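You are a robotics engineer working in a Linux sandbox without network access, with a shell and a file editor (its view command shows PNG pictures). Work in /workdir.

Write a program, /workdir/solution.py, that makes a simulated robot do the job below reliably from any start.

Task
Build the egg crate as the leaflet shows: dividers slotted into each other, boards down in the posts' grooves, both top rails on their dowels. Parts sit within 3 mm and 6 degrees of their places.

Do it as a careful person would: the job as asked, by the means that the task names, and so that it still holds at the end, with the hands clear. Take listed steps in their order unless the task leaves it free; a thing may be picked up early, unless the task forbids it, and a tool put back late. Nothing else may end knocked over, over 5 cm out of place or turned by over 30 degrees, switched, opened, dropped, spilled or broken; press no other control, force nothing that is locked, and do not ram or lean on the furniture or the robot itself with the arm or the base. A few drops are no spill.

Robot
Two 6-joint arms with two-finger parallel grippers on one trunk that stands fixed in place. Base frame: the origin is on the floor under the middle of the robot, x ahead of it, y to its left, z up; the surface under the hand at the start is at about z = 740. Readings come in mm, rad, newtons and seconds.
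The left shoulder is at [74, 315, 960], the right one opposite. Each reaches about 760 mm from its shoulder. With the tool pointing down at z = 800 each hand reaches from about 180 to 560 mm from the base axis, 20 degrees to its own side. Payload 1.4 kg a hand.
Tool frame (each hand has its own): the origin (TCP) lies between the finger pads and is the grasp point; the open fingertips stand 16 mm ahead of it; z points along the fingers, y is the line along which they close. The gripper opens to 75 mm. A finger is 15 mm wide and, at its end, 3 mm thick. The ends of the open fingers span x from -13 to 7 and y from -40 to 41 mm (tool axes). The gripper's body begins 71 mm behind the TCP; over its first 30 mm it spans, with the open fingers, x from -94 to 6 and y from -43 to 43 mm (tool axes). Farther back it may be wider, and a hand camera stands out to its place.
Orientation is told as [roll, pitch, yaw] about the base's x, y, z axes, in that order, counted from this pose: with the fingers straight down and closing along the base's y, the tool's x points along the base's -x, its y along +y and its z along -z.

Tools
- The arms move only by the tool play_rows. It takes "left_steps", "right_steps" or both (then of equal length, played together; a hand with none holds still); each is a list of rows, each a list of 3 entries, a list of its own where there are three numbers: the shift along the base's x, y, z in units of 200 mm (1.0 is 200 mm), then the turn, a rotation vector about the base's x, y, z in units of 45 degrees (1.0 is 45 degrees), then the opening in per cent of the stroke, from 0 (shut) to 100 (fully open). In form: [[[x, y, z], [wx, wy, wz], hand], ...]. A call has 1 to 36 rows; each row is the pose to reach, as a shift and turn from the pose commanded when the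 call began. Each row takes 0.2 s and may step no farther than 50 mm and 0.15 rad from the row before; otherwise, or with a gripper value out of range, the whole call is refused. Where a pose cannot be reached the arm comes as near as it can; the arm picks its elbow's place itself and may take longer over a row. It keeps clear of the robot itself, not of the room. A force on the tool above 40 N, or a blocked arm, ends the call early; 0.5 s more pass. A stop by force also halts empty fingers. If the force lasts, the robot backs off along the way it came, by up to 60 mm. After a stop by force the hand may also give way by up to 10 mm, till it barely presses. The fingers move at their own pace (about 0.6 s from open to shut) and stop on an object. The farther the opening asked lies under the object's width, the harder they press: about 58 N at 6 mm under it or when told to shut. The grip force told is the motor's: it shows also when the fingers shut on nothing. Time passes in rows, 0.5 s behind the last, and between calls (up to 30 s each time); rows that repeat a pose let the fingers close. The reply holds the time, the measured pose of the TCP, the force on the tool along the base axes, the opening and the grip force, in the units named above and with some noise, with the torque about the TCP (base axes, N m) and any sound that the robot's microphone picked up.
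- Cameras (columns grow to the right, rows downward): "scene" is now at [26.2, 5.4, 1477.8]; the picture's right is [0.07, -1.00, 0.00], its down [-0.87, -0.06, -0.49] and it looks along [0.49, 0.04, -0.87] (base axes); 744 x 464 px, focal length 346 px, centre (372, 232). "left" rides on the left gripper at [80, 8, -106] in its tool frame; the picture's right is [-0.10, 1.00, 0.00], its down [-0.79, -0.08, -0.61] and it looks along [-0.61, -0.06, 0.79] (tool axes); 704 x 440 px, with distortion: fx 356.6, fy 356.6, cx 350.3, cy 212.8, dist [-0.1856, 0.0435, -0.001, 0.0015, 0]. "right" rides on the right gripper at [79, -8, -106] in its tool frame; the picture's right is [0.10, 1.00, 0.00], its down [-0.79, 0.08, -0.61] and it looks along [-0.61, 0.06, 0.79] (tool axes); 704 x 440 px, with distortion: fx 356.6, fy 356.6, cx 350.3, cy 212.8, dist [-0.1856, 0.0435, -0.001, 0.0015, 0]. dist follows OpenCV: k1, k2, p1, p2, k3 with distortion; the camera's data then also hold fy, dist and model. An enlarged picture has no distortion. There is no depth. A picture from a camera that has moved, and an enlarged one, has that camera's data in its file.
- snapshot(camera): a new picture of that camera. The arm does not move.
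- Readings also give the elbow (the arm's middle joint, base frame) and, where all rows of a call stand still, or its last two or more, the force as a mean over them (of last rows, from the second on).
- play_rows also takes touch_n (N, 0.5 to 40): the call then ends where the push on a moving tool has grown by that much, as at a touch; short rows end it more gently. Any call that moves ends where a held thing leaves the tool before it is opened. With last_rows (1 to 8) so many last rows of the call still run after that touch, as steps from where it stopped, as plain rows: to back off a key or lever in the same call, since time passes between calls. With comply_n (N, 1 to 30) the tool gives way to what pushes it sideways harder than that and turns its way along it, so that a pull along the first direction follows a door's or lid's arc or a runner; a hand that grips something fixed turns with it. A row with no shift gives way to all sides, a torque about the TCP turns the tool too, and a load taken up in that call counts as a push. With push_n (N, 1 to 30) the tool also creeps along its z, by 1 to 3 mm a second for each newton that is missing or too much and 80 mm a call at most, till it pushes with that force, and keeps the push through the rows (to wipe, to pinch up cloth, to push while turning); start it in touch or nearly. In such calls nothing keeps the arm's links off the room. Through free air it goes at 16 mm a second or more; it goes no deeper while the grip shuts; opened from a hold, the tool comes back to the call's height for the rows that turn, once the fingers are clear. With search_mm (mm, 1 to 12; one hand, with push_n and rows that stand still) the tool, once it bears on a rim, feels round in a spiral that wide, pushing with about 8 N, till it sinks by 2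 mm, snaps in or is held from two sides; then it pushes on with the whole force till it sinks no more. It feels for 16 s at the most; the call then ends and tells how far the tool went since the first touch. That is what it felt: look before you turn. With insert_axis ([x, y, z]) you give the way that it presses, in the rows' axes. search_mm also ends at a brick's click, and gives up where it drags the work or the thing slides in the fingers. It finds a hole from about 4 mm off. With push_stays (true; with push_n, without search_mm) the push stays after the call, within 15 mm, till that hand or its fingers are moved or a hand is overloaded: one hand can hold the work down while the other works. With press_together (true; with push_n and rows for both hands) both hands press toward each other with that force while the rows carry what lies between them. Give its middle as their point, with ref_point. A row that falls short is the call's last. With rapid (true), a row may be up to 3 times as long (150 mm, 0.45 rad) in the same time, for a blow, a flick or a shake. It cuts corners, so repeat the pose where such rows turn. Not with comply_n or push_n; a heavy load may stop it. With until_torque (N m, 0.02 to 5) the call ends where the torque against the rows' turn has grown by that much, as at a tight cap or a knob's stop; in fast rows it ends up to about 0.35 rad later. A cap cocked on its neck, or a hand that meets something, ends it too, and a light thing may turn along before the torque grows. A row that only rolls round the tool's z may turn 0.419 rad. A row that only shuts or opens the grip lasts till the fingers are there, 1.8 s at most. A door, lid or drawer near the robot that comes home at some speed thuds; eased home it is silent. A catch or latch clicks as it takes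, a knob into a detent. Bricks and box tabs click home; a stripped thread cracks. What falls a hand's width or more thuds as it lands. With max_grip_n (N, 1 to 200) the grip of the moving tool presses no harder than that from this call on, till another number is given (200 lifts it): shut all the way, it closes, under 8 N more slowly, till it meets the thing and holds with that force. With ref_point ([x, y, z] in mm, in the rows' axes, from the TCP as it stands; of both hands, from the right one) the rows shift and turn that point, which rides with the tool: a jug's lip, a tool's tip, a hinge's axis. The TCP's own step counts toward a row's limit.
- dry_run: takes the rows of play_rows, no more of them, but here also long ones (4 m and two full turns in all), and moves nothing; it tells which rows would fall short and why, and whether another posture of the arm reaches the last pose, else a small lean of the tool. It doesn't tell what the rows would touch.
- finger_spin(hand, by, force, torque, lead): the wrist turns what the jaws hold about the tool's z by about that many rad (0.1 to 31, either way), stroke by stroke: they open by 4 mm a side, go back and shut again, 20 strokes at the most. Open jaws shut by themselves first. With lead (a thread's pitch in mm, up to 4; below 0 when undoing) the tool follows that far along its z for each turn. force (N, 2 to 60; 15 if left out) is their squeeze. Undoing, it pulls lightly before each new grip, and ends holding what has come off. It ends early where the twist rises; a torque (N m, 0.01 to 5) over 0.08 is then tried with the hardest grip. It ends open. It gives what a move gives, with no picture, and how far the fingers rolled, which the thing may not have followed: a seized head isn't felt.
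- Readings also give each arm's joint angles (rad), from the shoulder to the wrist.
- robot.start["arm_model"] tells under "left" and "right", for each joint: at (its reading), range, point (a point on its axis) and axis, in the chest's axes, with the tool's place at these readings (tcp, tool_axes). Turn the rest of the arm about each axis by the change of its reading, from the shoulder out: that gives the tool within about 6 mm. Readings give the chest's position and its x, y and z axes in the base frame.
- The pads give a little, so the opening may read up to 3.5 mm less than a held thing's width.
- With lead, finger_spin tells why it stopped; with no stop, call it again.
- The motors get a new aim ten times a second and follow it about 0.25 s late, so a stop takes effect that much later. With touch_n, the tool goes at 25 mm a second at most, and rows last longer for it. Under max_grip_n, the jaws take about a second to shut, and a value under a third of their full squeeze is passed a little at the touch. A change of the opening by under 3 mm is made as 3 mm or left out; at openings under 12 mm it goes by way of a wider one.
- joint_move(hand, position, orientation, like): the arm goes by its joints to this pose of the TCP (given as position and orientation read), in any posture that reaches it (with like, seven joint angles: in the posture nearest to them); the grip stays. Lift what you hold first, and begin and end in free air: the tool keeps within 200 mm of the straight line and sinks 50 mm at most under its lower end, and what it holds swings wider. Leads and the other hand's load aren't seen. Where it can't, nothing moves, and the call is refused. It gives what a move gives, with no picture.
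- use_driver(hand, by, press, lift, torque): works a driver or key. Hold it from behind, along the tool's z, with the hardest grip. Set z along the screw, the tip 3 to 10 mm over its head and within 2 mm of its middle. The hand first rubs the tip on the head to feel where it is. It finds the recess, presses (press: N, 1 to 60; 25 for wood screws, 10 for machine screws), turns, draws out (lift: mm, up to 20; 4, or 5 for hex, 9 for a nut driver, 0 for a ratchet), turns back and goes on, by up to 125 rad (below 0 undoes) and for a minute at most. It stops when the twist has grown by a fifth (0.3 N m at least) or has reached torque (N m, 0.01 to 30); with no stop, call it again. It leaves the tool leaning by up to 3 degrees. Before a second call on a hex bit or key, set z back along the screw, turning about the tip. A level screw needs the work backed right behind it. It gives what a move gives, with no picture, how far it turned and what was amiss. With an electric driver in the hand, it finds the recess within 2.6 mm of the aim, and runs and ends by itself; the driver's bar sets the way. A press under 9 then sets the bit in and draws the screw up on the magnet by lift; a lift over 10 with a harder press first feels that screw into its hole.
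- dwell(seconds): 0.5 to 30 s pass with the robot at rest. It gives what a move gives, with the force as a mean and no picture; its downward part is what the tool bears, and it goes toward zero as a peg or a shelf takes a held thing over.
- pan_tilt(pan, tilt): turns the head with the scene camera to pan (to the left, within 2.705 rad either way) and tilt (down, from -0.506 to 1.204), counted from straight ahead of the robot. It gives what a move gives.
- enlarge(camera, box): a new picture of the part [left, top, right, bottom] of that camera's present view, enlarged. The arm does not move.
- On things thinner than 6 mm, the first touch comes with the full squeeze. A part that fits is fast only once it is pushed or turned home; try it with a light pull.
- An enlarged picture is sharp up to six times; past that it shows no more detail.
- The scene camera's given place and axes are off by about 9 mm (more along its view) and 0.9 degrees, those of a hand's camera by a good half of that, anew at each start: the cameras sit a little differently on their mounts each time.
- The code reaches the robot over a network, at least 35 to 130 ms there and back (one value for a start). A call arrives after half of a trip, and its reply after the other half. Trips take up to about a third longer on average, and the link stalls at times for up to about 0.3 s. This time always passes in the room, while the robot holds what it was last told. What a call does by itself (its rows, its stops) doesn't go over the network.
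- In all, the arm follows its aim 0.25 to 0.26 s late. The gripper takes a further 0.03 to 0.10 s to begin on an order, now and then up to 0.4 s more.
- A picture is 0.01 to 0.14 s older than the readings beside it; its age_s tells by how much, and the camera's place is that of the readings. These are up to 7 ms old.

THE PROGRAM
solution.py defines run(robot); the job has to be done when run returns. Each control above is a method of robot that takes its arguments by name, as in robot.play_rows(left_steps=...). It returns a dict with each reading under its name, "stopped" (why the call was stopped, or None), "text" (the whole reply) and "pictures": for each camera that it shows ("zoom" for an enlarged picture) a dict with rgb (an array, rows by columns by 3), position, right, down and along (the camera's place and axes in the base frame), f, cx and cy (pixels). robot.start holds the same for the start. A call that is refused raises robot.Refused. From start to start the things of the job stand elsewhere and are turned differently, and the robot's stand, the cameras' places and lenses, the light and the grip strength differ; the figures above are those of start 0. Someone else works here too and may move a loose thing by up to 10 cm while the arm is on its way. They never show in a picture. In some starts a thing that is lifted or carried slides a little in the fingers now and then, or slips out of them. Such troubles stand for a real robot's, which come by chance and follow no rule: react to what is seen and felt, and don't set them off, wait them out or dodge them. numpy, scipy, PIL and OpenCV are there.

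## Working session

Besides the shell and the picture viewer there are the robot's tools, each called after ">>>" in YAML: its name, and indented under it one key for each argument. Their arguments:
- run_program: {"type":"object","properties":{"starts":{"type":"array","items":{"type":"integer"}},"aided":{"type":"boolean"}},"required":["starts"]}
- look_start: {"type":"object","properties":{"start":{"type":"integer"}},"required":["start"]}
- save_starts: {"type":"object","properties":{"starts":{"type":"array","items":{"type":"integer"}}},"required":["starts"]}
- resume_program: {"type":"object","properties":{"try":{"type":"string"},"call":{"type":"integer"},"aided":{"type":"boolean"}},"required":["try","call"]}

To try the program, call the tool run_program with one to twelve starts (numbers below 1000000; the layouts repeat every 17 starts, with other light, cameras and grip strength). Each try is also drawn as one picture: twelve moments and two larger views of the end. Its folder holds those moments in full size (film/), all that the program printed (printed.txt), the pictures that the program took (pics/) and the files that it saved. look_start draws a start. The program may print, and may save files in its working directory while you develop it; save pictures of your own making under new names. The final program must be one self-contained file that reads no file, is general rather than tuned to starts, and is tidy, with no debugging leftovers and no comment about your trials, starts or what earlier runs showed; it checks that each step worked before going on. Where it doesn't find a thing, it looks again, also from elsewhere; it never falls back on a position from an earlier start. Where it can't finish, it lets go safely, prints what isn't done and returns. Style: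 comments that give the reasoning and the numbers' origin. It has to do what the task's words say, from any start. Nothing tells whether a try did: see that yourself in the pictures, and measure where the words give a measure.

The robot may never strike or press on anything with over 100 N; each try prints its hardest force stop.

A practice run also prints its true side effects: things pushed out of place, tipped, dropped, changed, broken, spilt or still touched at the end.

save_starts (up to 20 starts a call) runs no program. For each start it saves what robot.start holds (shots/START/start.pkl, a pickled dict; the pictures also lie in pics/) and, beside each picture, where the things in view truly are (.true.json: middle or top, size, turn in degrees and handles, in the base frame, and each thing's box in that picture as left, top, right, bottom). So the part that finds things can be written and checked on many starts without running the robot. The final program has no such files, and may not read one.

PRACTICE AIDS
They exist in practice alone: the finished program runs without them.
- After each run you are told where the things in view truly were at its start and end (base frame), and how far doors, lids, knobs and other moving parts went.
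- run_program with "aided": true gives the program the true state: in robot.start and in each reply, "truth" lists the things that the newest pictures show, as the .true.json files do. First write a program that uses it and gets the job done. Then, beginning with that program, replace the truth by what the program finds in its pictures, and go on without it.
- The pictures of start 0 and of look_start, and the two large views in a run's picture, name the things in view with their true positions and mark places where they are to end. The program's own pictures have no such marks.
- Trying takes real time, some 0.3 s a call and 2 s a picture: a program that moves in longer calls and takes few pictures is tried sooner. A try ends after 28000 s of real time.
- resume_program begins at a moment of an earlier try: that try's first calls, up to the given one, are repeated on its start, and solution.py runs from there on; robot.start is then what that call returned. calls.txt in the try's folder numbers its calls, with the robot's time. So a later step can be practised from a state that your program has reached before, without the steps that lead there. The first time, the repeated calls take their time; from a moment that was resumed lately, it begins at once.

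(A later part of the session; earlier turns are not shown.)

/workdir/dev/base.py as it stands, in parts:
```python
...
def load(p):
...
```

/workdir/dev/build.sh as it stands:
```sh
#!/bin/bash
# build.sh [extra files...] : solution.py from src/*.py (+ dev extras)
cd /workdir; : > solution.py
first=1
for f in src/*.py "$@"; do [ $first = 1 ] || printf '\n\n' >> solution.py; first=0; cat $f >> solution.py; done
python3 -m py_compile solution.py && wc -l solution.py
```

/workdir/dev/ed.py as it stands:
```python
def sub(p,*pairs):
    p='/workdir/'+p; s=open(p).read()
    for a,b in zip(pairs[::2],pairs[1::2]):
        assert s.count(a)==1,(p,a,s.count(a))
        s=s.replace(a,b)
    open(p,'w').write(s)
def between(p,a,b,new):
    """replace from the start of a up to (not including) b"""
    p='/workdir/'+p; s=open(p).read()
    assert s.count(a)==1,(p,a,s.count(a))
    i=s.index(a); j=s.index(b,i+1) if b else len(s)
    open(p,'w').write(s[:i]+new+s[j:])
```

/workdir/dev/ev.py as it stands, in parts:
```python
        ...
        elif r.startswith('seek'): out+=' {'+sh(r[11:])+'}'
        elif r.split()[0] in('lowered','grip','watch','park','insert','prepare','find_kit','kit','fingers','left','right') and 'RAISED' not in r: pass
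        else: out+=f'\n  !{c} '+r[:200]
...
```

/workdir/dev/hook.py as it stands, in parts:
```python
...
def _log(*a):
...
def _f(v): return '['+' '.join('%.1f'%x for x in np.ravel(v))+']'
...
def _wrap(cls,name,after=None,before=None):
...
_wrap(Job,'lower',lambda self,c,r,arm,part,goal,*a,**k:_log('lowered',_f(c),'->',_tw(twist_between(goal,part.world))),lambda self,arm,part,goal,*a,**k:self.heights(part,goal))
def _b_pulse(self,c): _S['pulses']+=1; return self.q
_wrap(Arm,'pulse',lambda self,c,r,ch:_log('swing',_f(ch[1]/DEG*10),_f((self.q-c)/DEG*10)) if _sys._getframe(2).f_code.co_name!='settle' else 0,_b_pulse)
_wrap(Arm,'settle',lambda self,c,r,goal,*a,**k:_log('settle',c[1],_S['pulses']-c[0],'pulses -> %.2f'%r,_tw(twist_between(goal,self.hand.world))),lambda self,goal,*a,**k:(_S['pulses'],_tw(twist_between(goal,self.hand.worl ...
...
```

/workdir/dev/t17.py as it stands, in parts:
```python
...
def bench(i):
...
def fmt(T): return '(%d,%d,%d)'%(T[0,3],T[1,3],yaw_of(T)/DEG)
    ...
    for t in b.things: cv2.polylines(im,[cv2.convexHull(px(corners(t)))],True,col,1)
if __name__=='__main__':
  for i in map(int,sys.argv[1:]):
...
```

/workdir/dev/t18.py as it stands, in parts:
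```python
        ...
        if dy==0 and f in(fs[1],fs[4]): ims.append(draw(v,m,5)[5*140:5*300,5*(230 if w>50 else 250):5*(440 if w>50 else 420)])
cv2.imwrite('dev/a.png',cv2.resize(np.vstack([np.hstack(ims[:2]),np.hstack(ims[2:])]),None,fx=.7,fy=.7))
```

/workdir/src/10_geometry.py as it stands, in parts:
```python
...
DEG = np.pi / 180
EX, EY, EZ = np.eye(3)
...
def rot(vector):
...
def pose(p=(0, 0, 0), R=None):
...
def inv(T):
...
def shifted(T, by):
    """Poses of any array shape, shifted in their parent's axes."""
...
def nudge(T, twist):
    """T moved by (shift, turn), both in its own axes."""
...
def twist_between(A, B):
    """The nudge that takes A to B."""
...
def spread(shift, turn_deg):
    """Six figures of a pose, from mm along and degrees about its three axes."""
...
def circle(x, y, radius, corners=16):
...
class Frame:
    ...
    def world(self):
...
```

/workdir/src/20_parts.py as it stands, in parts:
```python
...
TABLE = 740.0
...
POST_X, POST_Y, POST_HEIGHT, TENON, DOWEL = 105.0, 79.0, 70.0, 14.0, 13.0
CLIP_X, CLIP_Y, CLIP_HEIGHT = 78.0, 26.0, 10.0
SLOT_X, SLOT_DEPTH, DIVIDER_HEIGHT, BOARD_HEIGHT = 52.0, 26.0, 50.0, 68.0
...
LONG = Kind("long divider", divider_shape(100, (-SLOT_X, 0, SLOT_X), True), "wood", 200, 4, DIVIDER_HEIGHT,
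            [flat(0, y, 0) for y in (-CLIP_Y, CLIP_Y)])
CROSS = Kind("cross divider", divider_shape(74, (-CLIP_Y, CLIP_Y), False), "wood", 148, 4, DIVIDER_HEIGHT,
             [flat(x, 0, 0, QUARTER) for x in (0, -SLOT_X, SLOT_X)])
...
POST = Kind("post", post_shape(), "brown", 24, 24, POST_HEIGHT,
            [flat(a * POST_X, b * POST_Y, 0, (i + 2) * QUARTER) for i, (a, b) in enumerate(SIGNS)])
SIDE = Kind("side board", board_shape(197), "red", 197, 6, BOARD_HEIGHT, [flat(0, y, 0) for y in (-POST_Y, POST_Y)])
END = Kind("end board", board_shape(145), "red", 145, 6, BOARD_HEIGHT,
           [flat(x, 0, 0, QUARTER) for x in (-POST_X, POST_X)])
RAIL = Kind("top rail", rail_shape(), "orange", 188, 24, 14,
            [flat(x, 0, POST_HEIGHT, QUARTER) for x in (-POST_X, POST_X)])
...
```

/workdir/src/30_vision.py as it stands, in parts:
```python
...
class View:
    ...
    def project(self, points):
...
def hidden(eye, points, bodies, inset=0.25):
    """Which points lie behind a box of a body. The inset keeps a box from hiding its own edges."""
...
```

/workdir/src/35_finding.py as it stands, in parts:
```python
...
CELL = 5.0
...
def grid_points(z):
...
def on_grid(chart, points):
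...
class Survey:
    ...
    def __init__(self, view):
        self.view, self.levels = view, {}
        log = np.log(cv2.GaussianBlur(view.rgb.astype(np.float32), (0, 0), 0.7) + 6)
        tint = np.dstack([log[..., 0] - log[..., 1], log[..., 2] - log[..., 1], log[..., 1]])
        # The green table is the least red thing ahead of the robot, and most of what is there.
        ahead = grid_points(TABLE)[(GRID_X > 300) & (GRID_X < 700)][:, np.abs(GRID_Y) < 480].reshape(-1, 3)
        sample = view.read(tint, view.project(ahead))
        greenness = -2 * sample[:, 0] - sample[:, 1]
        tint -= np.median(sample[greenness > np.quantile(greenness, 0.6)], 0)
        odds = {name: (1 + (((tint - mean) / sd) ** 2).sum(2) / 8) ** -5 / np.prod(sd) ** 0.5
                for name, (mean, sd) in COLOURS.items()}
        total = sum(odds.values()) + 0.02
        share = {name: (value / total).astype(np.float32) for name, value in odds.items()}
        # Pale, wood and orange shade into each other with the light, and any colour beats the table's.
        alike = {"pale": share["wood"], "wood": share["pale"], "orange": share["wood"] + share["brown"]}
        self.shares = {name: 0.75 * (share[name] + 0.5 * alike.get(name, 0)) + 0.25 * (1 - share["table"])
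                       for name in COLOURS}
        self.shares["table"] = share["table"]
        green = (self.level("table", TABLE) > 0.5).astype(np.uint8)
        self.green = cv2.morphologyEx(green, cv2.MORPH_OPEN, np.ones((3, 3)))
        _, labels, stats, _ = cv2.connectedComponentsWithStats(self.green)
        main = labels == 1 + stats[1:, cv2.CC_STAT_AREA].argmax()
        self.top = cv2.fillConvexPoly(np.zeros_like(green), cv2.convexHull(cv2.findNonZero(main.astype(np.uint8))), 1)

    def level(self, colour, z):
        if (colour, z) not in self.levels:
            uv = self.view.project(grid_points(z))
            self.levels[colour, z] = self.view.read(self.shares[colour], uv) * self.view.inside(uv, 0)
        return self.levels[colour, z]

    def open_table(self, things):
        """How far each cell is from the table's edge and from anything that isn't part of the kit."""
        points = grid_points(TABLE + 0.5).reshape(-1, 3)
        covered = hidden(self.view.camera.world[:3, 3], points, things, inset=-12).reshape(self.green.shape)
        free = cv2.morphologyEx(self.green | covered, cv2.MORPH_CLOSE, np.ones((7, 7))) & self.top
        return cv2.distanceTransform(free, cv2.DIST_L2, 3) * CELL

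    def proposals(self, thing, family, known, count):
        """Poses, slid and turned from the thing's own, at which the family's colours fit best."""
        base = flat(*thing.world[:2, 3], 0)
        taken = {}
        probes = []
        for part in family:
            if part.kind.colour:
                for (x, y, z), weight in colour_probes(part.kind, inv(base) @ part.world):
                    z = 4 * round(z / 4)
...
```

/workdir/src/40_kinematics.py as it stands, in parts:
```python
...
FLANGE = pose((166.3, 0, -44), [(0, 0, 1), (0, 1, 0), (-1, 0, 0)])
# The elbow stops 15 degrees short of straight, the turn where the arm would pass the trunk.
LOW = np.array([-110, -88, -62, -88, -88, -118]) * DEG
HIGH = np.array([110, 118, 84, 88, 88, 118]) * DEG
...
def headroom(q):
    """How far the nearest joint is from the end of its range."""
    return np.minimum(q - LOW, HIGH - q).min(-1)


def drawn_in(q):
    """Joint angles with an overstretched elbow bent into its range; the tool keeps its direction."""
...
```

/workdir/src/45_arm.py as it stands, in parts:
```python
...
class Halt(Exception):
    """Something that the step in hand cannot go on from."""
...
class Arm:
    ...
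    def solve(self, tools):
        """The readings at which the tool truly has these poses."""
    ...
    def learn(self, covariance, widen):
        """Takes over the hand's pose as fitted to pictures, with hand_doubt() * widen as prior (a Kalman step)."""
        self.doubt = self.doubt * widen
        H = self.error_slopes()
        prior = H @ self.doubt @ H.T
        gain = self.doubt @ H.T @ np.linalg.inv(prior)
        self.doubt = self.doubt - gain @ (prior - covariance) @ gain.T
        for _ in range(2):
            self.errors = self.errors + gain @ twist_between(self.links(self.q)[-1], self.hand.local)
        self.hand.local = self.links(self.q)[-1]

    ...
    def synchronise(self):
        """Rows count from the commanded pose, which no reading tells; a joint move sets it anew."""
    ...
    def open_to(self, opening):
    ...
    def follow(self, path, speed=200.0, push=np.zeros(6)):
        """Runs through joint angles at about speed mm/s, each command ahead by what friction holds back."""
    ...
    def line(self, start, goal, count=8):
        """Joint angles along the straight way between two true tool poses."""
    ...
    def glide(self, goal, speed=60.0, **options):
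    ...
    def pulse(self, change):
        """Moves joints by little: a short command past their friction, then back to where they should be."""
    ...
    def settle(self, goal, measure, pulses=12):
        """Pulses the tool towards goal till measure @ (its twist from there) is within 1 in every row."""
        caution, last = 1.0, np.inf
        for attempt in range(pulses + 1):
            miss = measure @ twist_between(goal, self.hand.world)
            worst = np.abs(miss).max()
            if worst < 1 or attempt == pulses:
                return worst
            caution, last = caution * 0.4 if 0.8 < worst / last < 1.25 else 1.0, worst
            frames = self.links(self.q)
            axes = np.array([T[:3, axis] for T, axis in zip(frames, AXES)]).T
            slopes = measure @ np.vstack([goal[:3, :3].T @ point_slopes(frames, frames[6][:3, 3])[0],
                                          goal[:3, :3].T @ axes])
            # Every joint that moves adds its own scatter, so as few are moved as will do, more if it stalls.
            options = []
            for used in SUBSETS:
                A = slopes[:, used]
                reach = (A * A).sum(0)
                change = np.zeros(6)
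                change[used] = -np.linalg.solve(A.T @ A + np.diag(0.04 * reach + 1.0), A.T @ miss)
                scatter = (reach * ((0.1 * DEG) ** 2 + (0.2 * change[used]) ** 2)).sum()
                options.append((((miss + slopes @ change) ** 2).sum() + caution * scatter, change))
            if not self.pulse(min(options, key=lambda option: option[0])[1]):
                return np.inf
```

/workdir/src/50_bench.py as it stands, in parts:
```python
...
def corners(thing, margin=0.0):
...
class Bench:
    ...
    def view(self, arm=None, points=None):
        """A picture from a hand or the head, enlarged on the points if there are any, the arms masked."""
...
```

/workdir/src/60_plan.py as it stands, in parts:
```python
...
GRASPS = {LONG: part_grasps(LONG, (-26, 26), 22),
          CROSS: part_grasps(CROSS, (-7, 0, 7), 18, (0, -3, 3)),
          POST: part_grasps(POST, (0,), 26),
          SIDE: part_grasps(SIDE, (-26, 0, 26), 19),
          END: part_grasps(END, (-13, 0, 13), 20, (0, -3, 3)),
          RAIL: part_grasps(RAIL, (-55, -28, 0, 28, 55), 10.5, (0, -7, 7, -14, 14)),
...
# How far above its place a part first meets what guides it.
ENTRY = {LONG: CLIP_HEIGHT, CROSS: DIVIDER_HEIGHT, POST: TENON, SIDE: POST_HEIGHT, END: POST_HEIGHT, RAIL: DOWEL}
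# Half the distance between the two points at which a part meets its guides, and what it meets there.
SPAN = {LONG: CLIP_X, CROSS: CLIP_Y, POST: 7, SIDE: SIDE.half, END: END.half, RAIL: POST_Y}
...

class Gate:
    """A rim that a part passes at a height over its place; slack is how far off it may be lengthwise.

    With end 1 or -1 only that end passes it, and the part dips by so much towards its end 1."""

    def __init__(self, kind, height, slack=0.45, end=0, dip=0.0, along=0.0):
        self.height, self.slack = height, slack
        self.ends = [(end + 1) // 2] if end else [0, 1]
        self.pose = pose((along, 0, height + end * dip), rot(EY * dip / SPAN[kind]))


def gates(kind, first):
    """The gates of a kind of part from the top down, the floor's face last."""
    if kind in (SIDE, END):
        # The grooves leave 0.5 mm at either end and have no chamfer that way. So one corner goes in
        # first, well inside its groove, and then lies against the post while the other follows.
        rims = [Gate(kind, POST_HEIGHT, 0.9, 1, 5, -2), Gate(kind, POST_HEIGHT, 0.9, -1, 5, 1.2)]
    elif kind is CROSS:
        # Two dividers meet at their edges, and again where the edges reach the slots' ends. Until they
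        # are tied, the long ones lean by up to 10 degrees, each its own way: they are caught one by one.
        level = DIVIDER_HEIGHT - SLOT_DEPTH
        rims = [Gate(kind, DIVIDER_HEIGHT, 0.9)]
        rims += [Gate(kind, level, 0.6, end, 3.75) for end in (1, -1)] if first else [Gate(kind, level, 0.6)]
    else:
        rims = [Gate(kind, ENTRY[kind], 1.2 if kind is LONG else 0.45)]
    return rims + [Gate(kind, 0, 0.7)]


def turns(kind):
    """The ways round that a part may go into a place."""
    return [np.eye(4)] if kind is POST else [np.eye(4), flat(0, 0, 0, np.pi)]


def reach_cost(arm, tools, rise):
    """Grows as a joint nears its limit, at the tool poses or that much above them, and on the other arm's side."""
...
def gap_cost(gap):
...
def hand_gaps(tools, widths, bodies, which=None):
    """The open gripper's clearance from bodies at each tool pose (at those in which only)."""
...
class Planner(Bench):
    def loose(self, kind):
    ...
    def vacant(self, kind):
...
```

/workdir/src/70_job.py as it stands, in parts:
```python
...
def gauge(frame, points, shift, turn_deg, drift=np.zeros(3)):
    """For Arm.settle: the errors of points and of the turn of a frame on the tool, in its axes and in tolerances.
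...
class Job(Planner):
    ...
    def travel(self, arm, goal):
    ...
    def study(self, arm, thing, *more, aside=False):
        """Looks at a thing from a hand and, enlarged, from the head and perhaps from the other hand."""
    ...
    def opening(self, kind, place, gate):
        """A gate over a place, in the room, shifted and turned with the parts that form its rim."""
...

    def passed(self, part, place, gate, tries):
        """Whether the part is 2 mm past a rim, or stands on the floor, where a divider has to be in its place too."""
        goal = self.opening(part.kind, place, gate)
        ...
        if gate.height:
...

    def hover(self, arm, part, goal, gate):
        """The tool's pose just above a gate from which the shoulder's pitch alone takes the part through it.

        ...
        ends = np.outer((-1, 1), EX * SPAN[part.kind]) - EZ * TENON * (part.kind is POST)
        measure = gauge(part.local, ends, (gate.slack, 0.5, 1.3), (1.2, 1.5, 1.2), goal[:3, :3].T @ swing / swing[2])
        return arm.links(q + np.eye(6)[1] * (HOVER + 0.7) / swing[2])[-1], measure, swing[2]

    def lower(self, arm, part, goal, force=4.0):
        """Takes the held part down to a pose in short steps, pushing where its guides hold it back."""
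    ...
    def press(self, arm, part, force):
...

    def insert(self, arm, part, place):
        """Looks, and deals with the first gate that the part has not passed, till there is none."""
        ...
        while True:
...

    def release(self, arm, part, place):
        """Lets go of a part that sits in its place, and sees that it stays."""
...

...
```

```bash
cd /workdir && cat > dev/e11.py <<'EOF'
def run(robot):
    np.set_printoptions(precision=2,suppress=True,linewidth=200)
    L=open('log.txt','w')
    b=Bench(robot); a=b.right; rng=np.random.default_rng(1)
    a.synchronise(); a.open_to(20)
    last={}
    rd=a.read
    def read(r): last['j']=np.array(r['right_joint angles'])[[0,1,3,4,5,6]]; last['t']=r['text']; rd(r)
    a.read=read
    measure = gauge(np.eye(4), [(-70,0,60),(70,0,60)], (.9, 0.5, 1.3), (1.2, 1.5, 1.2))
    for q3 in (-30,-45,-52,-58,-62):
        q=np.array([20,62,q3,0,5,-20.]); q[1]=25-q3*.62; q[3]=65-q[1]-q[2]; q*=DEG
        a.follow([q]); print('pose',a.hand.world[:3,3],a.q/DEG,last['j']/DEG,file=L)
        for j in (1,2,3):
            for c in (.4,-.4,-.4,.4):
                q0=a.q; j0=last['j']; a.pulse(np.eye(6)[j]*c*DEG)
                print(' ',j+1,c,((a.q-q0)/DEG)[1:4],((last['j']-j0)/DEG)[1:4],'off',((a.q-last['j'])/DEG)[1:4],file=L)
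        T=a.hand.world
        for k in range(4):
            n=[0]; p=a.pulse
            def pl(c): n[0]+=1; return p(c)
            a.pulse=pl
            r=a.settle(nudge(T,rng.normal(size=6)*spread(1.5,.4)),measure); a.pulse=p
            print('  settle',n[0],'%.1f'%r,'q3 %.1f'%(a.q[2]/DEG),a.breakaway[:,1:4].ravel()/DEG,file=L)
    print(last['t'],file=L); L.close()
EOF
dev/build.sh dev/e11.py
```

```text
1974 solution.py
```

>>> run_program:
  starts: [11]

```text
start 11: the program ran to its end; ended at 188 s after 144 calls; force stops 0; side effects: none; picture: runs/019_start11/film.png
truly, at the start (base frame, mm): egg crate floor middle [487.0, -45.0, 754.0], turned 37.0 degrees; corner post middle [522.0, 352.0, 790.0], turned 173.0 degrees; corner post middle [514.0, 294.0, 790.0], turned 83.0 degrees; corner post middle [507.0, 237.0, 790.0], turned 173.0 degrees; corner post middle [500.0, 179.0, 790.0], turned 83.0 degrees; long divider middle [309.0, 291.0, 773.0], turned -75.0 degrees; long side board middle [383.0, 311.0, 782.0], turned -75.0 degrees; end board middle [627.0, -305.0, 782.0], turned -71.0 degrees; top rail middle [353.0, -343.0, 747.0], turned 166.0 degrees; long divider middle [346.0, 301.0, 773.0], turned -75.0 degrees; long side board middle [420.0, 321.0, 782.0], turned -75.0 degrees; end board middle [663.0, -293.0, 782.0], turned -71.0 degrees; top rail middle [280.0, -71.0, 747.0], turned -81.0 degrees; cross divider middle [519.0, -342.0, 773.0], turned -71.0 degrees; cross divider middle [555.0, -330.0, 773.0], turned -71.0 degrees; cross divider middle [591.0, -318.0, 773.0], turned -71.0 degrees
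truly, at the end (base frame, mm): egg crate floor middle [487.0, -45.0, 754.0], turned 37.0 degrees; corner post middle [522.0, 352.0, 790.0], turned 173.0 degrees; corner post middle [514.0, 294.0, 790.0], turned 83.0 degrees; corner post middle [507.0, 237.0, 790.0], turned 173.0 degrees; corner post middle [500.0, 179.0, 790.0], turned 83.0 degrees; long divider middle [309.0, 291.0, 773.0], turned -75.0 degrees; long side board middle [383.0, 311.0, 782.0], turned -75.0 degrees; end board middle [627.0, -305.0, 782.0], turned -71.0 degrees; top rail middle [353.0, -343.0, 747.0], turned 166.0 degrees; long divider middle [346.0, 301.0, 773.0], turned -75.0 degrees; long side board middle [420.0, 321.0, 782.0], turned -75.0 degrees; end board middle [663.0, -293.0, 782.0], turned -71.0 degrees; top rail middle [280.0, -71.0, 747.0], turned -81.0 degrees; cross divider middle [519.0, -342.0, 773.0], turned -71.0 degrees; cross divider middle [555.0, -330.0, 773.0], turned -71.0 degrees; cross divider middle [591.0, -318.0, 773.0], turned -71.0 degrees
```

```bash
cd /workdir && cat runs/019_start11/log.txt | sed -E 's/ +/ /g; s/0\.([0-9])/.\1/g; s/\[ /[/g; s/ \]/]/g' | sed -E 's/\] \[[^]]*\] off.*/]/' | awk '/^ [234] /{printf "%s;", $0; next} {print "\n" $0}' | grep -v '^$' | cut -c1-420
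```

```text
pose [542.01 -121.88 914.14] [2.11 43.46 -29.58 51.9 5.14 -19.5] [2.11 43.32 6.62 51.68 84.91 -19.42]
 2 .4 [.04 .26 -.19]; 2 -.4 [-.02 -.07 .06]; 2 -.4 [.02 -.03 .01]; 2 .4 [-0. .26 -.09]; 3 .4 [.03 .78 .11]; 3 -.4 [-.06 -.2 -.13]; 3 -.4 [-.06 -.71 -.05]; 3 .4 [.08 1.08 .08]; 4 .4 [-0. .03 .02]; 4 -.4 [.05 -.09 -.05]; 4 -.4 [-.05 .05 -.54]; 4 .4 [-.13 .3 .04];
 settle 1 1.0 q3 -28.2 [2.06 .7 1.72 2.08 1.09 1.43]
 settle 5 .4 q3 -28.1 [1.97 .7 1.76 2.17 1.09 1.43]
 settle 1 .8 q3 -28.5 [1.97 .7 1.76 2.3 1.09 1.43]
 settle 2 .6 q3 -28.3 [1.97 .7 1.76 2.3 1.09 1.43]
pose [572.01 -111.3 909.42] [2.11 53.13 -45.52 57.3 5.04 -19.89] [2.11 53.11 44.58 57.18 85.03 -19.88]
 2 .4 [.1 .07 .08]; 2 -.4 [-.31 .07 -.12]; 2 -.4 [-.4 -.07 .15]; 2 .4 [.85 .04 -.01]; 3 .4 [-.07 1. -.19]; 3 -.4 [-.1 -.01 -.08]; 3 -.4 [-.03 -1.3 -.09]; 3 .4 [.19 -.26 .33]; 4 .4 [-.01 .06 .23]; 4 -.4 [-.02 .01 -.39]; 4 -.4 [-.09 .2 -.45]; 4 .4 [-.03 .09 1.12];
 settle 8 .9 q3 -46.1 [2.03 .82 1.48 2.34 1.11 1.25]
 settle 1 .7 q3 -46.2 [2.03 1.05 1.24 2.34 1.11 1.25]
 settle 3 1.0 q3 -46.3 [2.03 1.05 1.24 2.34 1.11 1.65]
 settle 1 .6 q3 -46.4 [2.03 1.05 1.18 2.34 1.11 1.65]
pose [579.36 -109.66 904.33] [2.14 56.66 -5.99 59.46 4.89 -2.17] [2.11 56.78 38.79 59.59 85.2 -2.11]
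 2 .4 [.5 .47 .15]; 2 -.4 [-.75 .52 -0.]; 2 -.4 [-.36 .51 -.3]; 2 .4 [.35 .65 .37]; 3 .4 [-.01 .75 .02]; 3 -.4 [-.19 .78 -.2]; 3 -.4 [-.07 .24 -.11]; 3 .4 [.06 2.14 .09]; 4 .4 [.08 -.06 .13]; 4 -.4 [.1 -.15 -.4]; 4 -.4 [-.11 .22 -.38]; 4 .4 [-.05 .13 .29];
 settle 5 .9 q3 -44.7 [2.01 .62 1.17 2.19 1.61 1.64]
 settle 4 .9 q3 -44.4 [2.01 .62 1.06 2.19 1.61 1.25]
 settle 5 1.0 q3 -44.6 [2.01 .62 1.15 2.66 1.61 1.39]
 settle 0 .8 q3 -44.6 [2.01 .62 1.15 2.66 1.61 1.39]
pose [588.75 -106.01 902.12] [2.04 61.38 -59.4 62.75 5.01 -2.29] [2.11 61.42 3.48 62.8 85.03 -2.23]
 2 .4 [.4 1.14 -.01]; 2 -.4 [-1.37 .82 -.15]; 2 -.4 [-.02 -.16 .13]; 2 .4 [.39 -.35 .08]; 3 .4 [-.12 1.05 -.1]; 3 -.4 [.03 -1.03 .04]; 3 -.4 [-.07 .98 -.05]; 3 .4 [-.1 1.23 -.19]; 4 .4 [-.01 .75 .03]; 4 -.4 [.1 .27 -.56]; 4 -.4 [.1 -.17 -.11]; 4 .4 [.05 -.08 .62];
 settle 2 .9 q3 -55.0 [2.01 .57 1.29 2.64 1.61 1.45]
 settle 12 1.4 q3 -5.1 [1.91 .65 1.33 2.21 1.96 .97]
 settle 3 .9 q3 -49.4 [1.91 .65 1.82 2.22 1.96 1.13]
 settle 12 2.6 q3 -48.7 [1.99 .65 1.73 2.33 1.8 1.06]
pose [592.86 -104.61 898.22] [2.05 63.64 -62.85 63.77 5.01 -2.15] [2.11 63.71 27.1 63.83 85.03 -2.23]
 2 .4 [.04 1.19 -.38]; 2 -.4 [-.7 2. -.12]; 2 -.4 [-.46 1.23 -.45]; 2 .4 [1.36 -.71 .2]; 3 .4 [-.05 .17 -.1]; 3 -.4 [.08 -.17 .19]; 3 -.4 [-.05 1.49 -.14]; 3 .4 [.09 .33 .03]; 4 .4 [-.05 .5 .23]; 4 -.4 [-.01 .39 -.67]; 4 -.4 [-.22 1.49 -.54]; 4 .4 [.31 .85 .81];
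 settle 6 .6 q3 -52.9 [1.96 .81 1.54 2.02 1.96 1.21]
 settle 2 .4 q3 -53.0 [1.93 .81 1.54 2.02 1.94 1.21]
 settle 3 .8 q3 -51.0 [1.93 .81 1.44 2.02 1.94 1.02]
 settle 1 .5 q3 -51.1 [1.93 .81 1.44 2.02 1.94 1.07]
clock: 187.6
left_position: [327.3, 222.6, 1008.6]
left_orientation: [-.012, -.01, -.005]
left_ft_force: [.1, .0, -.4]
left_wrist_torque: [.01, .0, .0]
left_gripper_width: 75.0
left_finger_force: .0
left_joint angles: [.239, .18, .0, 1.513, 1.435, 1.562, .234]
left_elbow: [125.0, 283.9, 122.0]
right_position: [567.3, -114.5, 85.9]
right_orientation: [-.026, -.321, .714]
right_ft_force: [.3, .7, -.3]
right_wrist_torque: [.0, .01, -.02]
right_gripper_width: 2.0
right_finger_force: .1
right_joint angles: [.351, 1.086, .0, .684, 1.059, 1.482, -.346]
right_elbow: [298.0, -213.0, 1082.9]
right joints allow a turn about the tool's z of: [2.443, -1.745]
chest position: [.1, -.1, 959.9]
chest axes: [[1.0, .0, .0], [.0, 1.0, .0], [.0, .0, 1.0]]
head pan, tilt: [.028, 1.061]
```

```bash
cd /workdir
cat > /tmp/e.py <<'EOF'
exec(open('/workdir/dev/ed.py').read())
sub('src/40_kinematics.py','''# The elbow stops 15 degrees short of straight, the turn where the arm would pass the trunk.
LOW = np.array([-110, -88, -62, -88, -88, -118]) * DEG''','''# The turn stops where the arm would pass the trunk. The elbow stops 26 degrees short of straight:
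# beyond that the robot bends it by itself, by about a degree at each call.
LOW = np.array([-110, -88, -50, -88, -88, -118]) * DEG''',
'''    """How far the nearest joint is from the end of its range."""
    return np.minimum(q - LOW, HIGH - q).min(-1)''','''    """How far the nearest joint is from the end of its range; a stretched elbow needs 1 degree a mm."""
    return np.minimum((q - LOW) * [1, 1, 0.5, 1, 1, 1], HIGH - q).min(-1)''')
sub('src/45_arm.py','''            if worst < 1 or attempt == pulses:
                return worst
''','''            best = min(best, worst)
            # A miss that grows is a sign of contact, which more pulses only make worse.
            if worst < 1 or attempt == pulses or worst > best + 3:
                return worst
''','caution, last = 1.0, np.inf','caution, last, best = 1.0, np.inf, np.inf')
between('src/60_plan.py','class Gate:','def turns(kind)','''class Gate:
    """A rim that a part passes at a height over its place; slack is how far off it may be, along and across.

    With end 1 or -1 only that end passes it, and the part dips by so much towards its end 1."""

    def __init__(self, kind, height, slack, end=0, dip=0.0, along=0.0):
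        self.height, self.slack = height, slack
        self.ends = [(end + 1) // 2] if end else [0, 1]
        self.pose = pose((along, 0, height + end * dip), rot(EY * dip / SPAN[kind]))


def gates(kind, first):
    """The gates of a kind of part from the top down, the floor's face last. The chamfers take about 1.5 mm."""
    if kind in (SIDE, END):
        # The dowels leave 2 mm at either end, the grooves 0.5 mm without a chamfer that way. So one corner
        # goes in first, well inside its groove, and then lies against its post while the other follows.
        return [Gate(kind, POST_HEIGHT + DOWEL, (0.8, 1)), Gate(kind, POST_HEIGHT, (0.8, 0.5), 1, 3.25, -1.5),
                Gate(kind, POST_HEIGHT, (0.8, 0.6), -1, 3.25, 1), Gate(kind, 0, None)]
    if kind is CROSS:
        # Two dividers meet at their edges, and again where the edges reach the slots' ends. Until they
        # are tied, the long ones lean by up to 10 degrees, each its own way: they are caught one by one.
        level = DIVIDER_HEIGHT - SLOT_DEPTH
        slots = [Gate(kind, level, (0.6, 1), end, 3.75 * first) for end in ((1, -1) if first else (0,))]
        return [Gate(kind, DIVIDER_HEIGHT, (0.9, 0.5)), *slots, Gate(kind, 0, (1.5, 0.6))]
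    if kind is LONG:
        return [Gate(kind, CLIP_HEIGHT, (1.5, 0.5)), Gate(kind, 0, (1, 3))]
    return [Gate(kind, ENTRY[kind], (0.45, 0.45)), Gate(kind, 0, None)]


''')
sub('src/60_plan.py','''ENTRY = {LONG: CLIP_HEIGHT, CROSS: DIVIDER_HEIGHT, POST: TENON, SIDE: POST_HEIGHT, END: POST_HEIGHT, RAIL: DOWEL}''',
'''ENTRY = {LONG: CLIP_HEIGHT, CROSS: DIVIDER_HEIGHT, POST: TENON, SIDE: POST_HEIGHT + DOWEL, END: POST_HEIGHT + DOWEL,
         RAIL: DOWEL}''')
sub('src/70_job.py','(gate.slack, 0.5, 1.3)','(*gate.slack, 1.3)')
between('src/70_job.py','    def passed(','    def hover(','''    def passed(self, part, place, gate, depth, tries=0):
        """Whether the part is so far past a rim, or stands on the floor, where a divider has to be in its place too."""
        goal = self.opening(part.kind, place, gate)
        heights = self.heights(part, goal)[gate.ends]
        if gate.height:
            return heights.max() < -depth
        off = twist_between(goal, part.world)
        stray = {LONG: abs(off[0]) / 2, CROSS: abs(off[1]) + abs(off[5]) * CLIP_Y}.get(part.kind, 0)
        return heights.mean() < 1.2 and heights.max() < 2 and stray < 0.9 + 0.2 * tries

''')
between('src/70_job.py','    def insert(','    def release(','''    def swing(self, arm, part, goal, rise, depth):
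        """Pitches the shoulder till the part is so far past a gate."""
        for _ in range(3):
            left = self.heights(part, goal).mean() + depth
            if left > 1:
                arm.pulse(-np.eye(6)[1] * left / rise)

    def thread(self, arm, part, place, way):
        """Looks, and deals with the first gate that the part has not passed. Tells whether it got through all."""
        tries, stage, patience, strained = [0] * len(way), 0, 0, 0
        while max(tries) < 4 and strained < 2:
            self.study(arm, part, self.floor, aside=True)
            while stage and not self.passed(part, place, way[stage - 1], 0.3):
                stage -= 1
            while self.passed(part, place, way[stage], 2, tries[stage]):
                stage += 1
                if stage == len(way):
                    return True
            gate = way[stage]
            goal = self.opening(part.kind, place, gate)
            off = twist_between(goal, part.world)
            if (stage or off[2] < 0) and (np.abs(off[:2]).max() > 9 or np.abs(off[3:]).max() > 13 * DEG):
                return False
            if gate.slack is None:
                # Its guides take it home.
                self.lower(arm, part, goal, 3 + 2 * tries[stage])
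                self.press(arm, part, 7 + 2 * tries[stage])
                tries[stage] += 1
                continue
            if not patience:
                # After two misses the pictures are not trusted to the half millimetre.
                dither = pose(self.rng.normal(size=3) * (0.8, 0.8, 0) * (tries[stage] > 1))
            above, measure, rise = self.hover(arm, part, goal @ dither, gate)
            miss = twist_between(above, arm.hand.world)
            if np.abs(measure @ miss).max() > 1.15 + 0.2 * patience:
                if np.linalg.norm(miss[:3]) > 5:
                    self.lower(arm, part, shifted(above @ part.local, EZ * 4))
                    arm.glide(shifted(above, EZ * 1.5), 40)
                patience += 1
                strained += arm.settle(above, measure) > 3 or patience > 5
                continue
            self.swing(arm, part, goal, rise, 3 if gate.height else 0.5)
            if gate.height or tries[stage]:
                self.lower(arm, part, shifted(goal, -EZ * (4.5 if gate.height else 2)), 3 + tries[stage])
            tries[stage], patience, strained = tries[stage] + 1, 0, 0
        return False

    def lift(self, arm, height):
        """Straight up, in short steps: long ones stray enough to take the neighbours along."""
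        start = arm.hand.world
        for z in np.linspace(0, height, int(height / 13) + 2)[1:]:
            arm.follow(drawn_in(arm.line(arm.hand.world, shifted(start, EZ * z))), 40)

    def insert(self, arm, part, place):
        kind = part.kind
        way = gates(kind, len(self.vacant(kind)) == len(kind.places))
        for _ in range(3):
            start = shifted(self.opening(kind, place, way[0]), EZ * 18)
            self.travel(arm, arm.solve(start @ inv(part.local)))
            if self.thread(arm, part, place, way):
                return
            self.lift(arm, max(-self.heights(part, start).min() - 6, 5))
            self.study(arm, part, self.floor, aside=True)
        raise Halt(f"the {part.name} does not go in")

''')
sub('src/70_job.py','''        for _ in range(2):
            arm.follow(drawn_in(arm.line(arm.hand.world, shifted(arm.hand.world, EZ * 12))), 40)
''','''        self.lift(arm, 24)
''')
sub('dev/hook.py',"def _b_pulse(self,c): _S['pulses']+=1; return self.q\n","""_P=open('pulses.txt','w')
def _b_pulse(self,c): _S['pulses']+=1; _S['bk']=self.breakaway.copy(); return self.q
def _a_pulse(self,c,r,ch):
    sw=_sys._getframe(2).f_code.co_name!='settle'
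    if sw: _log('swing',_f(ch[1]/DEG*10),_f((self.q-c)/DEG*10))
    print(_S['calls'],self.side,int(sw),int(self.held is not None),*['%.3f'%v for v in np.r_[c,ch,_S['bk'][(ch<0).astype(int),np.arange(6)],self.q-c]/DEG],file=_P); _P.flush()
""","""_wrap(Arm,'pulse',lambda self,c,r,ch:_log('swing',_f(ch[1]/DEG*10),_f((self.q-c)/DEG*10)) if _sys._getframe(2).f_code.co_name!='settle' else 0,_b_pulse)""","""_wrap(Arm,'pulse',_a_pulse,_b_pulse)
_wrap(Job,'thread',lambda self,c,r,*a:0 if r else _log('RETREAT'),lambda self,arm,*a:_log('thread q',_f(arm.q/DEG)))""")
sub('dev/ev.py',"'lowered','grip'","'thread','lowered','grip'")
EOF
python3 /tmp/e.py && dev/build.sh dev/hook.py && export OMP_NUM_THREADS=1 && (python3 dev/t17.py 0 1 2 3 4 5 6 7 8 > /tmp/a.txt 2>&1 & python3 dev/t17.py 9 10 11 12 13 14 15 16 > /tmp/b.txt 2>&1; wait; cat /tmp/a.txt /tmp/b.txt | grep -v aside | sed -E 's/ w[0-9.]+ c[0-9.]+//g; s/ t [0-9.]+//g' | tr -d '\n' | sed -E 's/([0-9]+)  (slide floor|stays)/\n\1 \2/g')
```

```text
2065 solution.py

0 slide floor (575,7,-137) right:13 (460,0,135)  slide long stand (512,-250,-81) right:13 (432,-290,-81) | end  r0.5 r0.5 | top  r0.5 l0.
01 slide floor (464,64,-176) left:13 (400,100,149)  | long l0.3 l0.3 | cros r0.5 r0.5 r0.5 | post l1.3 l1.0 l1.0 l0.8 | side l0.3 l0.3 | end  r1.6 r1.0 | top  r0.8 r0.
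62 slide floor (577,64,3) left:13 (460,60,-14)  | long l0.4 l0.4 | cros r1.3 r0.5 r1.3 | post l1.3 l1.3 l0.8 l0.5 | side l0.8 l0.4 | end  r0.8 r1.6 | top  l0.0 r1.
63 slide floor (529,49,-85) left:13 (420,20,-45)  | long l0.3 l0.4 | cros r0.5 r0.3 r0.3 | post l1.0 l0.8 l0.5 l1.0 | side l0.4 l0.6 | end  r0.5 r1.3 | top  r0.3 r0.
54 slide floor (451,-65,9) right:13 (360,0,-14)  | long l0.3 l0.3 | cros r0.1 r0.1 r0.3 | post l0.8 l0.1 l0.5 l0.8 | side l0.6 l0.3 | end  r0.0 r0.5 | top  r0.4 r0.
35 slide floor (555,32,174) left:13 (380,60,180)  slide long stand (507,-242,-83) right:13 (407,-282,-83) | end  r0.1 r1.3 | top  l0.5 r0.
06 slide floor (525,60,-86) left:13 (400,20,-75)  | long l0.3 l0.3  slide long stand (602,-201,-73) right:13 (422,-241,-73) | cros r0.3 r0.5 r0.3 | post l0.3 l1.0 l0.0 l0.5 | side l0.3 l0.8 | end  r1.0 r0.1 | top  l0.0 r0.
17 slide floor (373,35,-178) left:13 (320,40,-179)  | long l0.3 l0.3 | cros r0.1 r0.3 r0.1 | post l0.0 l0.5 l0.3 l0.1 | side l0.3 l0.4 | end  r0.8 r0.0   !! the right arm has no free way [ 69.48  38.53 -14.25  58.22   2.8  -20.34] | top  r0.5 r5.
08 slide floor (493,45,11) left:13 (400,20,-29)  slide long stand (508,-319,-90) right:13 (428,-319,-90) | end  r0.3 r0.8 | top  r0.1 r0.
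59 slide floor (536,161,-176) left:13 (380,60,149)  | long l0.3 l0.3 | cros r0.3 r0.3 r0.3 | post l0.5 l0.3 l0.5 l0.3 | side l0.3 l0.3 | end  r0.5 r0.3 | top  r0.5 l0.
010 slide floor (534,45,96) left:13 (420,20,135)  | long l0.4 l0.3 | cros r0.3 r0.3 r0.3 | post l0.8 l1.3 l1.0 l0.5 | side l0.6 l0.4  slide long stand (523,-243,-93) right:13 (423,-243,-93) | end  r0.5 r0.5 | top  r0.5 r0.
311 slide floor (487,-45,37) right:13 (380,0,105)  slide long stand (591,-317,-71) right:13 (391,-397,-71) | end  r0.1 r0.8 | top  r0.0 r0.
512 slide floor (512,48,159) left:13 (420,40,150)  slide long stand (524,-192,-78) right:13 (424,-252,-78) | end  r2.0 r0.8 | top  r0.8 r0.
313 slide floor (467,25,94) left:13 (440,40,135)  | long l0.4 l0.3 | cros r0.5 r0.5 r0.3 | post l1.0 l1.0 l0.8 l0.5 | side l0.6 l0.4  slide long stand (500,-221,-83) right:13 (420,-241,-83) | end  r0.5 r0.8  HALT no move top rail
14 slide floor (475,48,32) left:13 (380,20,-45)  slide long stand (572,-204,-85) right:13 (412,-244,-85) | end  r0.3 r0.3 | top  r0.3 r0.
315 stays  | long l0.3 l0.3 | cros r0.1 r0.1 r0.3 | post l0.5 l0.0 l0.0 l0.8 | side l0.4 l0.
3 stays  HALT stuck end board
16 slide floor (531,50,138) left:13 (400,80,165)  | long l0.3 l0.3 | cros r0.5 r0.5 r0.3 | post l1.0 l1.6 l0.8 l0.1 | side l0.3 l0.4 | end  r1.6 r0.5 | top  r1.0 r0.3
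```

```bash
cd /workdir && cat > dev/t19.py <<'EOF'
exec(open('/workdir/dev/t17.py').read().split("if __name__")[0])
ims=[]
for i in map(int,sys.argv[1:]):
    b=bench(i); im=np.zeros((260,480,3),np.uint8)
    xs,ys=np.meshgrid((260-np.arange(260))/.3+0,(240-np.arange(480))/.3,indexing='ij')
    im[on_grid(b.open_table,np.stack([xs,ys],-1))>0]=(40,70,40)
    def px(p): return np.c_[240-p[:,1]*.3,260-p[:,0]*.3].round().astype(np.int32)
    for t in b.things: cv2.polylines(im,[cv2.convexHull(px(corners(t)))],True,(255,255,255),1)
    for s in(1,-1): cv2.circle(im,tuple(px(np.array([[60,300*s]]))[0]),3,(0,0,255),-1); cv2.circle(im,tuple(px(np.array([[60,300*s]]))[0]),150,(0,0,160),1)
    cv2.putText(im,str(i),(5,20),0,.7,(0,255,255),2); ims.append(im[:,50:430])
while len(ims)%4: ims.append(ims[0]*0)
cv2.imwrite('dev/a.png',np.vstack([np.hstack(ims[k:k+4]) for k in range(0,len(ims),4)]))
EOF
export OMP_NUM_THREADS=1; python3 dev/t19.py 0 1 2 3 4 5 6 7 8 9 10 11 12 13 14 15; python3 dev/t17.py 13 15
```

```text
13
  aside right (373,-225,-89) (420,-480,29)
  slide floor (467,25,94) left:13 w14 c0.0 (440,40,135)
  t 3.6 | long l0.4 l0.3 | cros r0.5 r0.5 r0.3 | post l1.0 l1.0 l0.8 l0.5 | side l0.6 l0.4  slide long stand (500,-221,-83) right:13 w21.4 c0.0 (420,-241,-83)
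 | end  r0.5 r0.8  HALT no move top rail
 t 11.2
15
  stays
  t 1.2 | long l0.3 l0.3 | cros r0.1 r0.1 r0.3 | post l0.5 l0.0 l0.0 l0.8 | side l0.4 l0.3  stays
  HALT stuck end board
 t 7.4
```

View /workdir/dev/a.png

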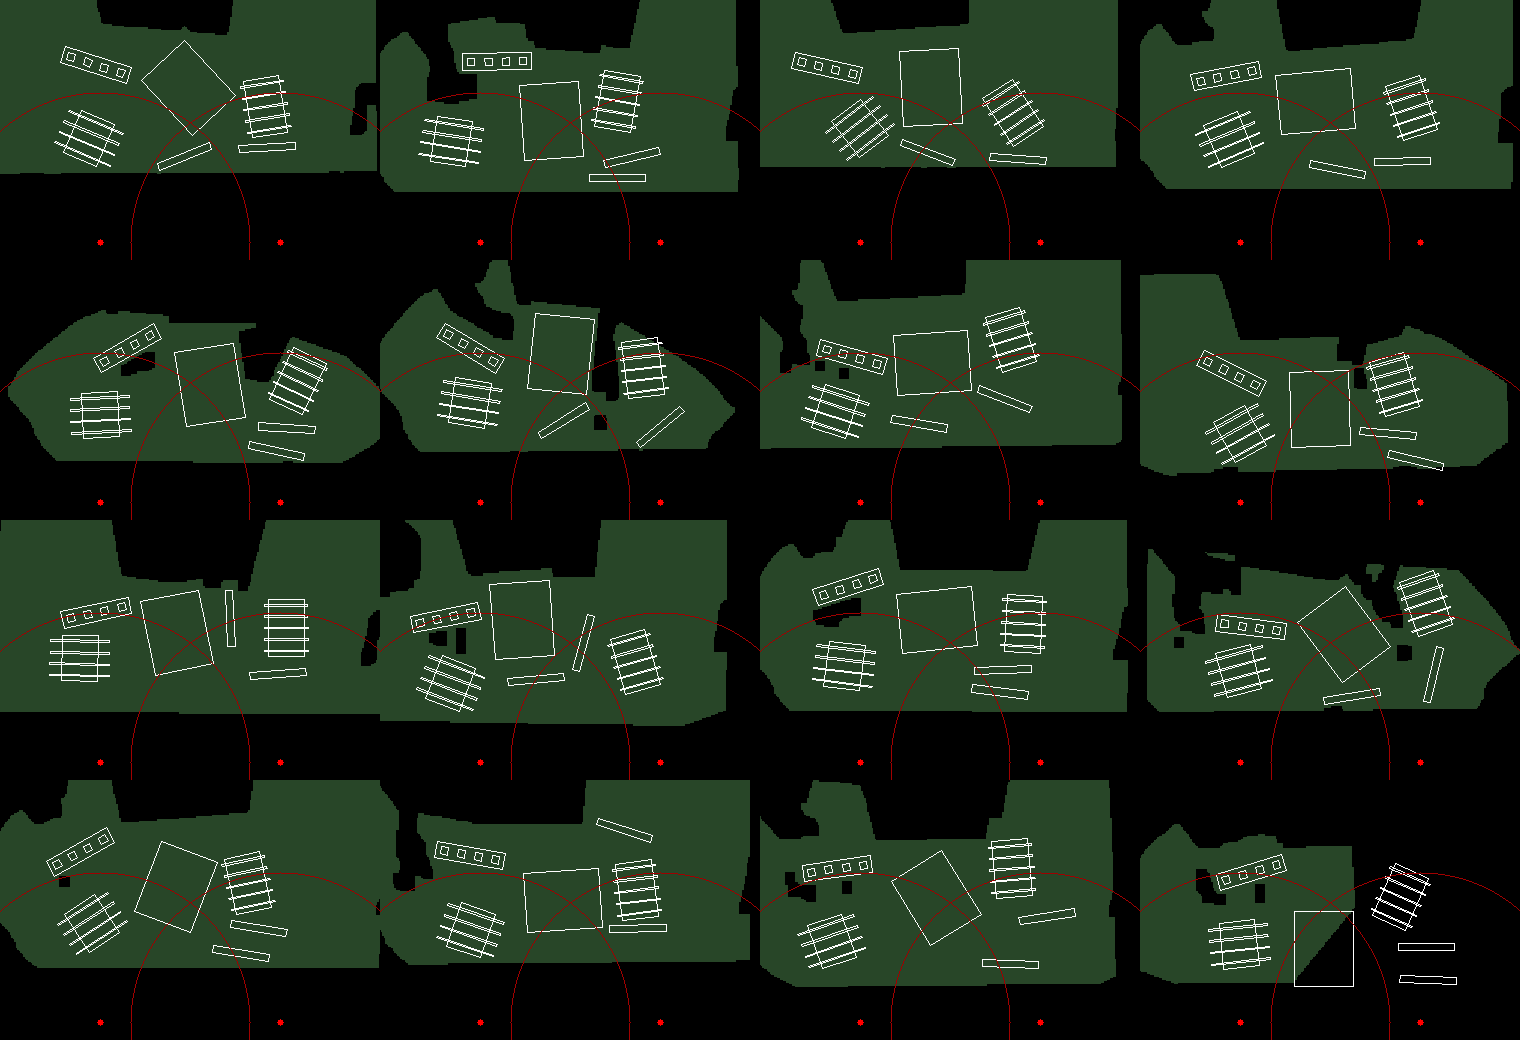

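```bash
cd /workdir && cat > /tmp/e.py <<'EOF'
exec(open('/workdir/dev/ed.py').read())
between('src/35_finding.py','''        green = (self.level("table"''','''    def level(self''','''        green = cv2.morphologyEx((self.level("table", TABLE) > 0.5).astype(np.uint8), cv2.MORPH_OPEN, np.ones((3, 3)))
        # The kit may cut the table's face into several patches.
        _, labels, stats, _ = cv2.connectedComponentsWithStats(green)
        areas = np.r_[0, stats[1:, cv2.CC_STAT_AREA]]
        patches = (areas > areas.max() / 12)[labels].astype(np.uint8)
        self.top = cv2.fillConvexPoly(np.zeros_like(green), cv2.convexHull(cv2.findNonZero(patches)), 1)
        self.bright = (tint[..., 2] > 0.05) * (1 - share["table"])

''')
between('src/35_finding.py','    def open_table(','    def proposals(','''    def open_table(self, things):
        """How far each cell is from the table's edge and from what isn't kit and too bright for a shadow."""
        points = grid_points(TABLE + 0.5)
        kit = hidden(self.view.camera.world[:3, 3], points.reshape(-1, 3), things, inset=-12).reshape(self.top.shape)
        foreign = (self.view.read(self.bright, self.view.project(points)) > 0.5) & ~kit
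        foreign = cv2.morphologyEx(foreign.astype(np.uint8), cv2.MORPH_OPEN, np.ones((5, 5)))
        foreign = cv2.morphologyEx(foreign, cv2.MORPH_CLOSE, np.ones((15, 15)))
        return cv2.distanceTransform(self.top & (1 - foreign), cv2.DIST_L2, 3) * CELL

''')
s=open('/workdir/src/35_finding.py').read().replace('self.green.shape','self.top.shape'); open('/workdir/src/35_finding.py','w').write(s)
EOF
python3 /tmp/e.py; export OMP_NUM_THREADS=1; python3 dev/t19.py 0 1 2 3 4 5 6 7 8 9 10 11 12 13 14 15; python3 -c "
import cv2; im=cv2.imread('/workdir/dev/a.png'); cv2.imwrite('/workdir/dev/a.png',cv2.resize(im,None,fx=.7,fy=.7,interpolation=cv2.INTER_AREA))"; python3 dev/t17.py 15;  dev/build.sh dev/hook.py
```

```text
15
  stays
  t 0.9 | long l0.3 l0.3 | cros r0.1 r0.1 r0.3 | post l0.5 l0.0 l0.0 l0.8 | side l0.4 l0.3  stays
  HALT stuck end board
 t 7.1
2069 solution.py
```

View /workdir/dev/a.png

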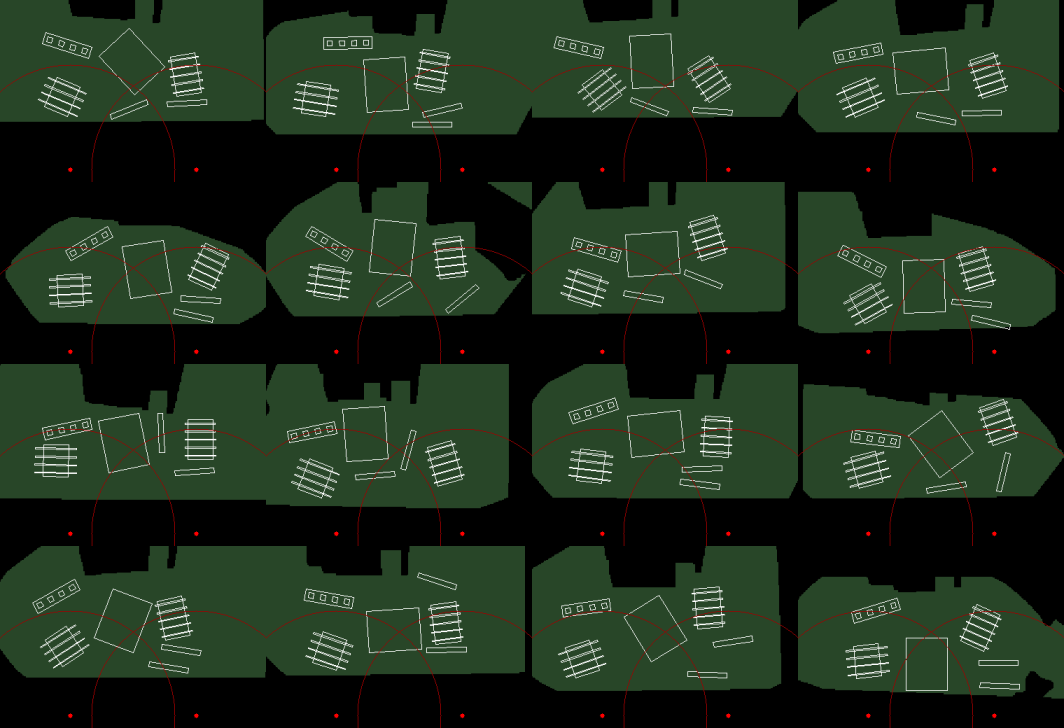

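```bash
cd /workdir && cat > dev/t20.py <<'EOF'
exec(open('/workdir/dev/t17.py').read().split("if __name__")[0])
b=bench(15); print(fmt(b.floor.world))
G=GRASPS[END]
for pl in END.places:
  for a in b.arms:
    best=[]
    for turn in turns(END):
        T=b.floor.world@pl@turn@G.hold
        best.append((reach_cost(a,T,90).min(), (reach_cost(a,T,90)+gap_cost(hand_gaps(T,G.width,[b.trunk]))).min()))
    print(fmt(b.floor.world@pl),a.name,np.round(best,1).ravel())
for p in b.loose(END): print(fmt(p.world),reach_cost(b.right,p.world@G.take,20).min())
EOF
export OMP_NUM_THREADS=1; python3 dev/t20.py; python3 - <<'EOF'
import pickle
for i in (7,15):
    print([ (t['name'],t['centre']) for t in pickle.load(open('/workdir/dev/layouts.pkl','rb'))[i] if 'floor' in t['name']])
EOF
```

```text
(304,22,0)
(199,22,90) left [   0. 1000.    0. 1000.]
(199,22,90) right [   0. 1000.    0. 1000.]
(409,22,90) left [0. 0. 0. 0.]
(409,22,90) right [0. 0. 0. 0.]
(514,-250,-114) 0.0
(548,-264,-114) 0.0
[('egg crate floor', [373.0, 35.0, 754.0])]
[('egg crate floor', [304.0, 22.0, 754.0])]
```

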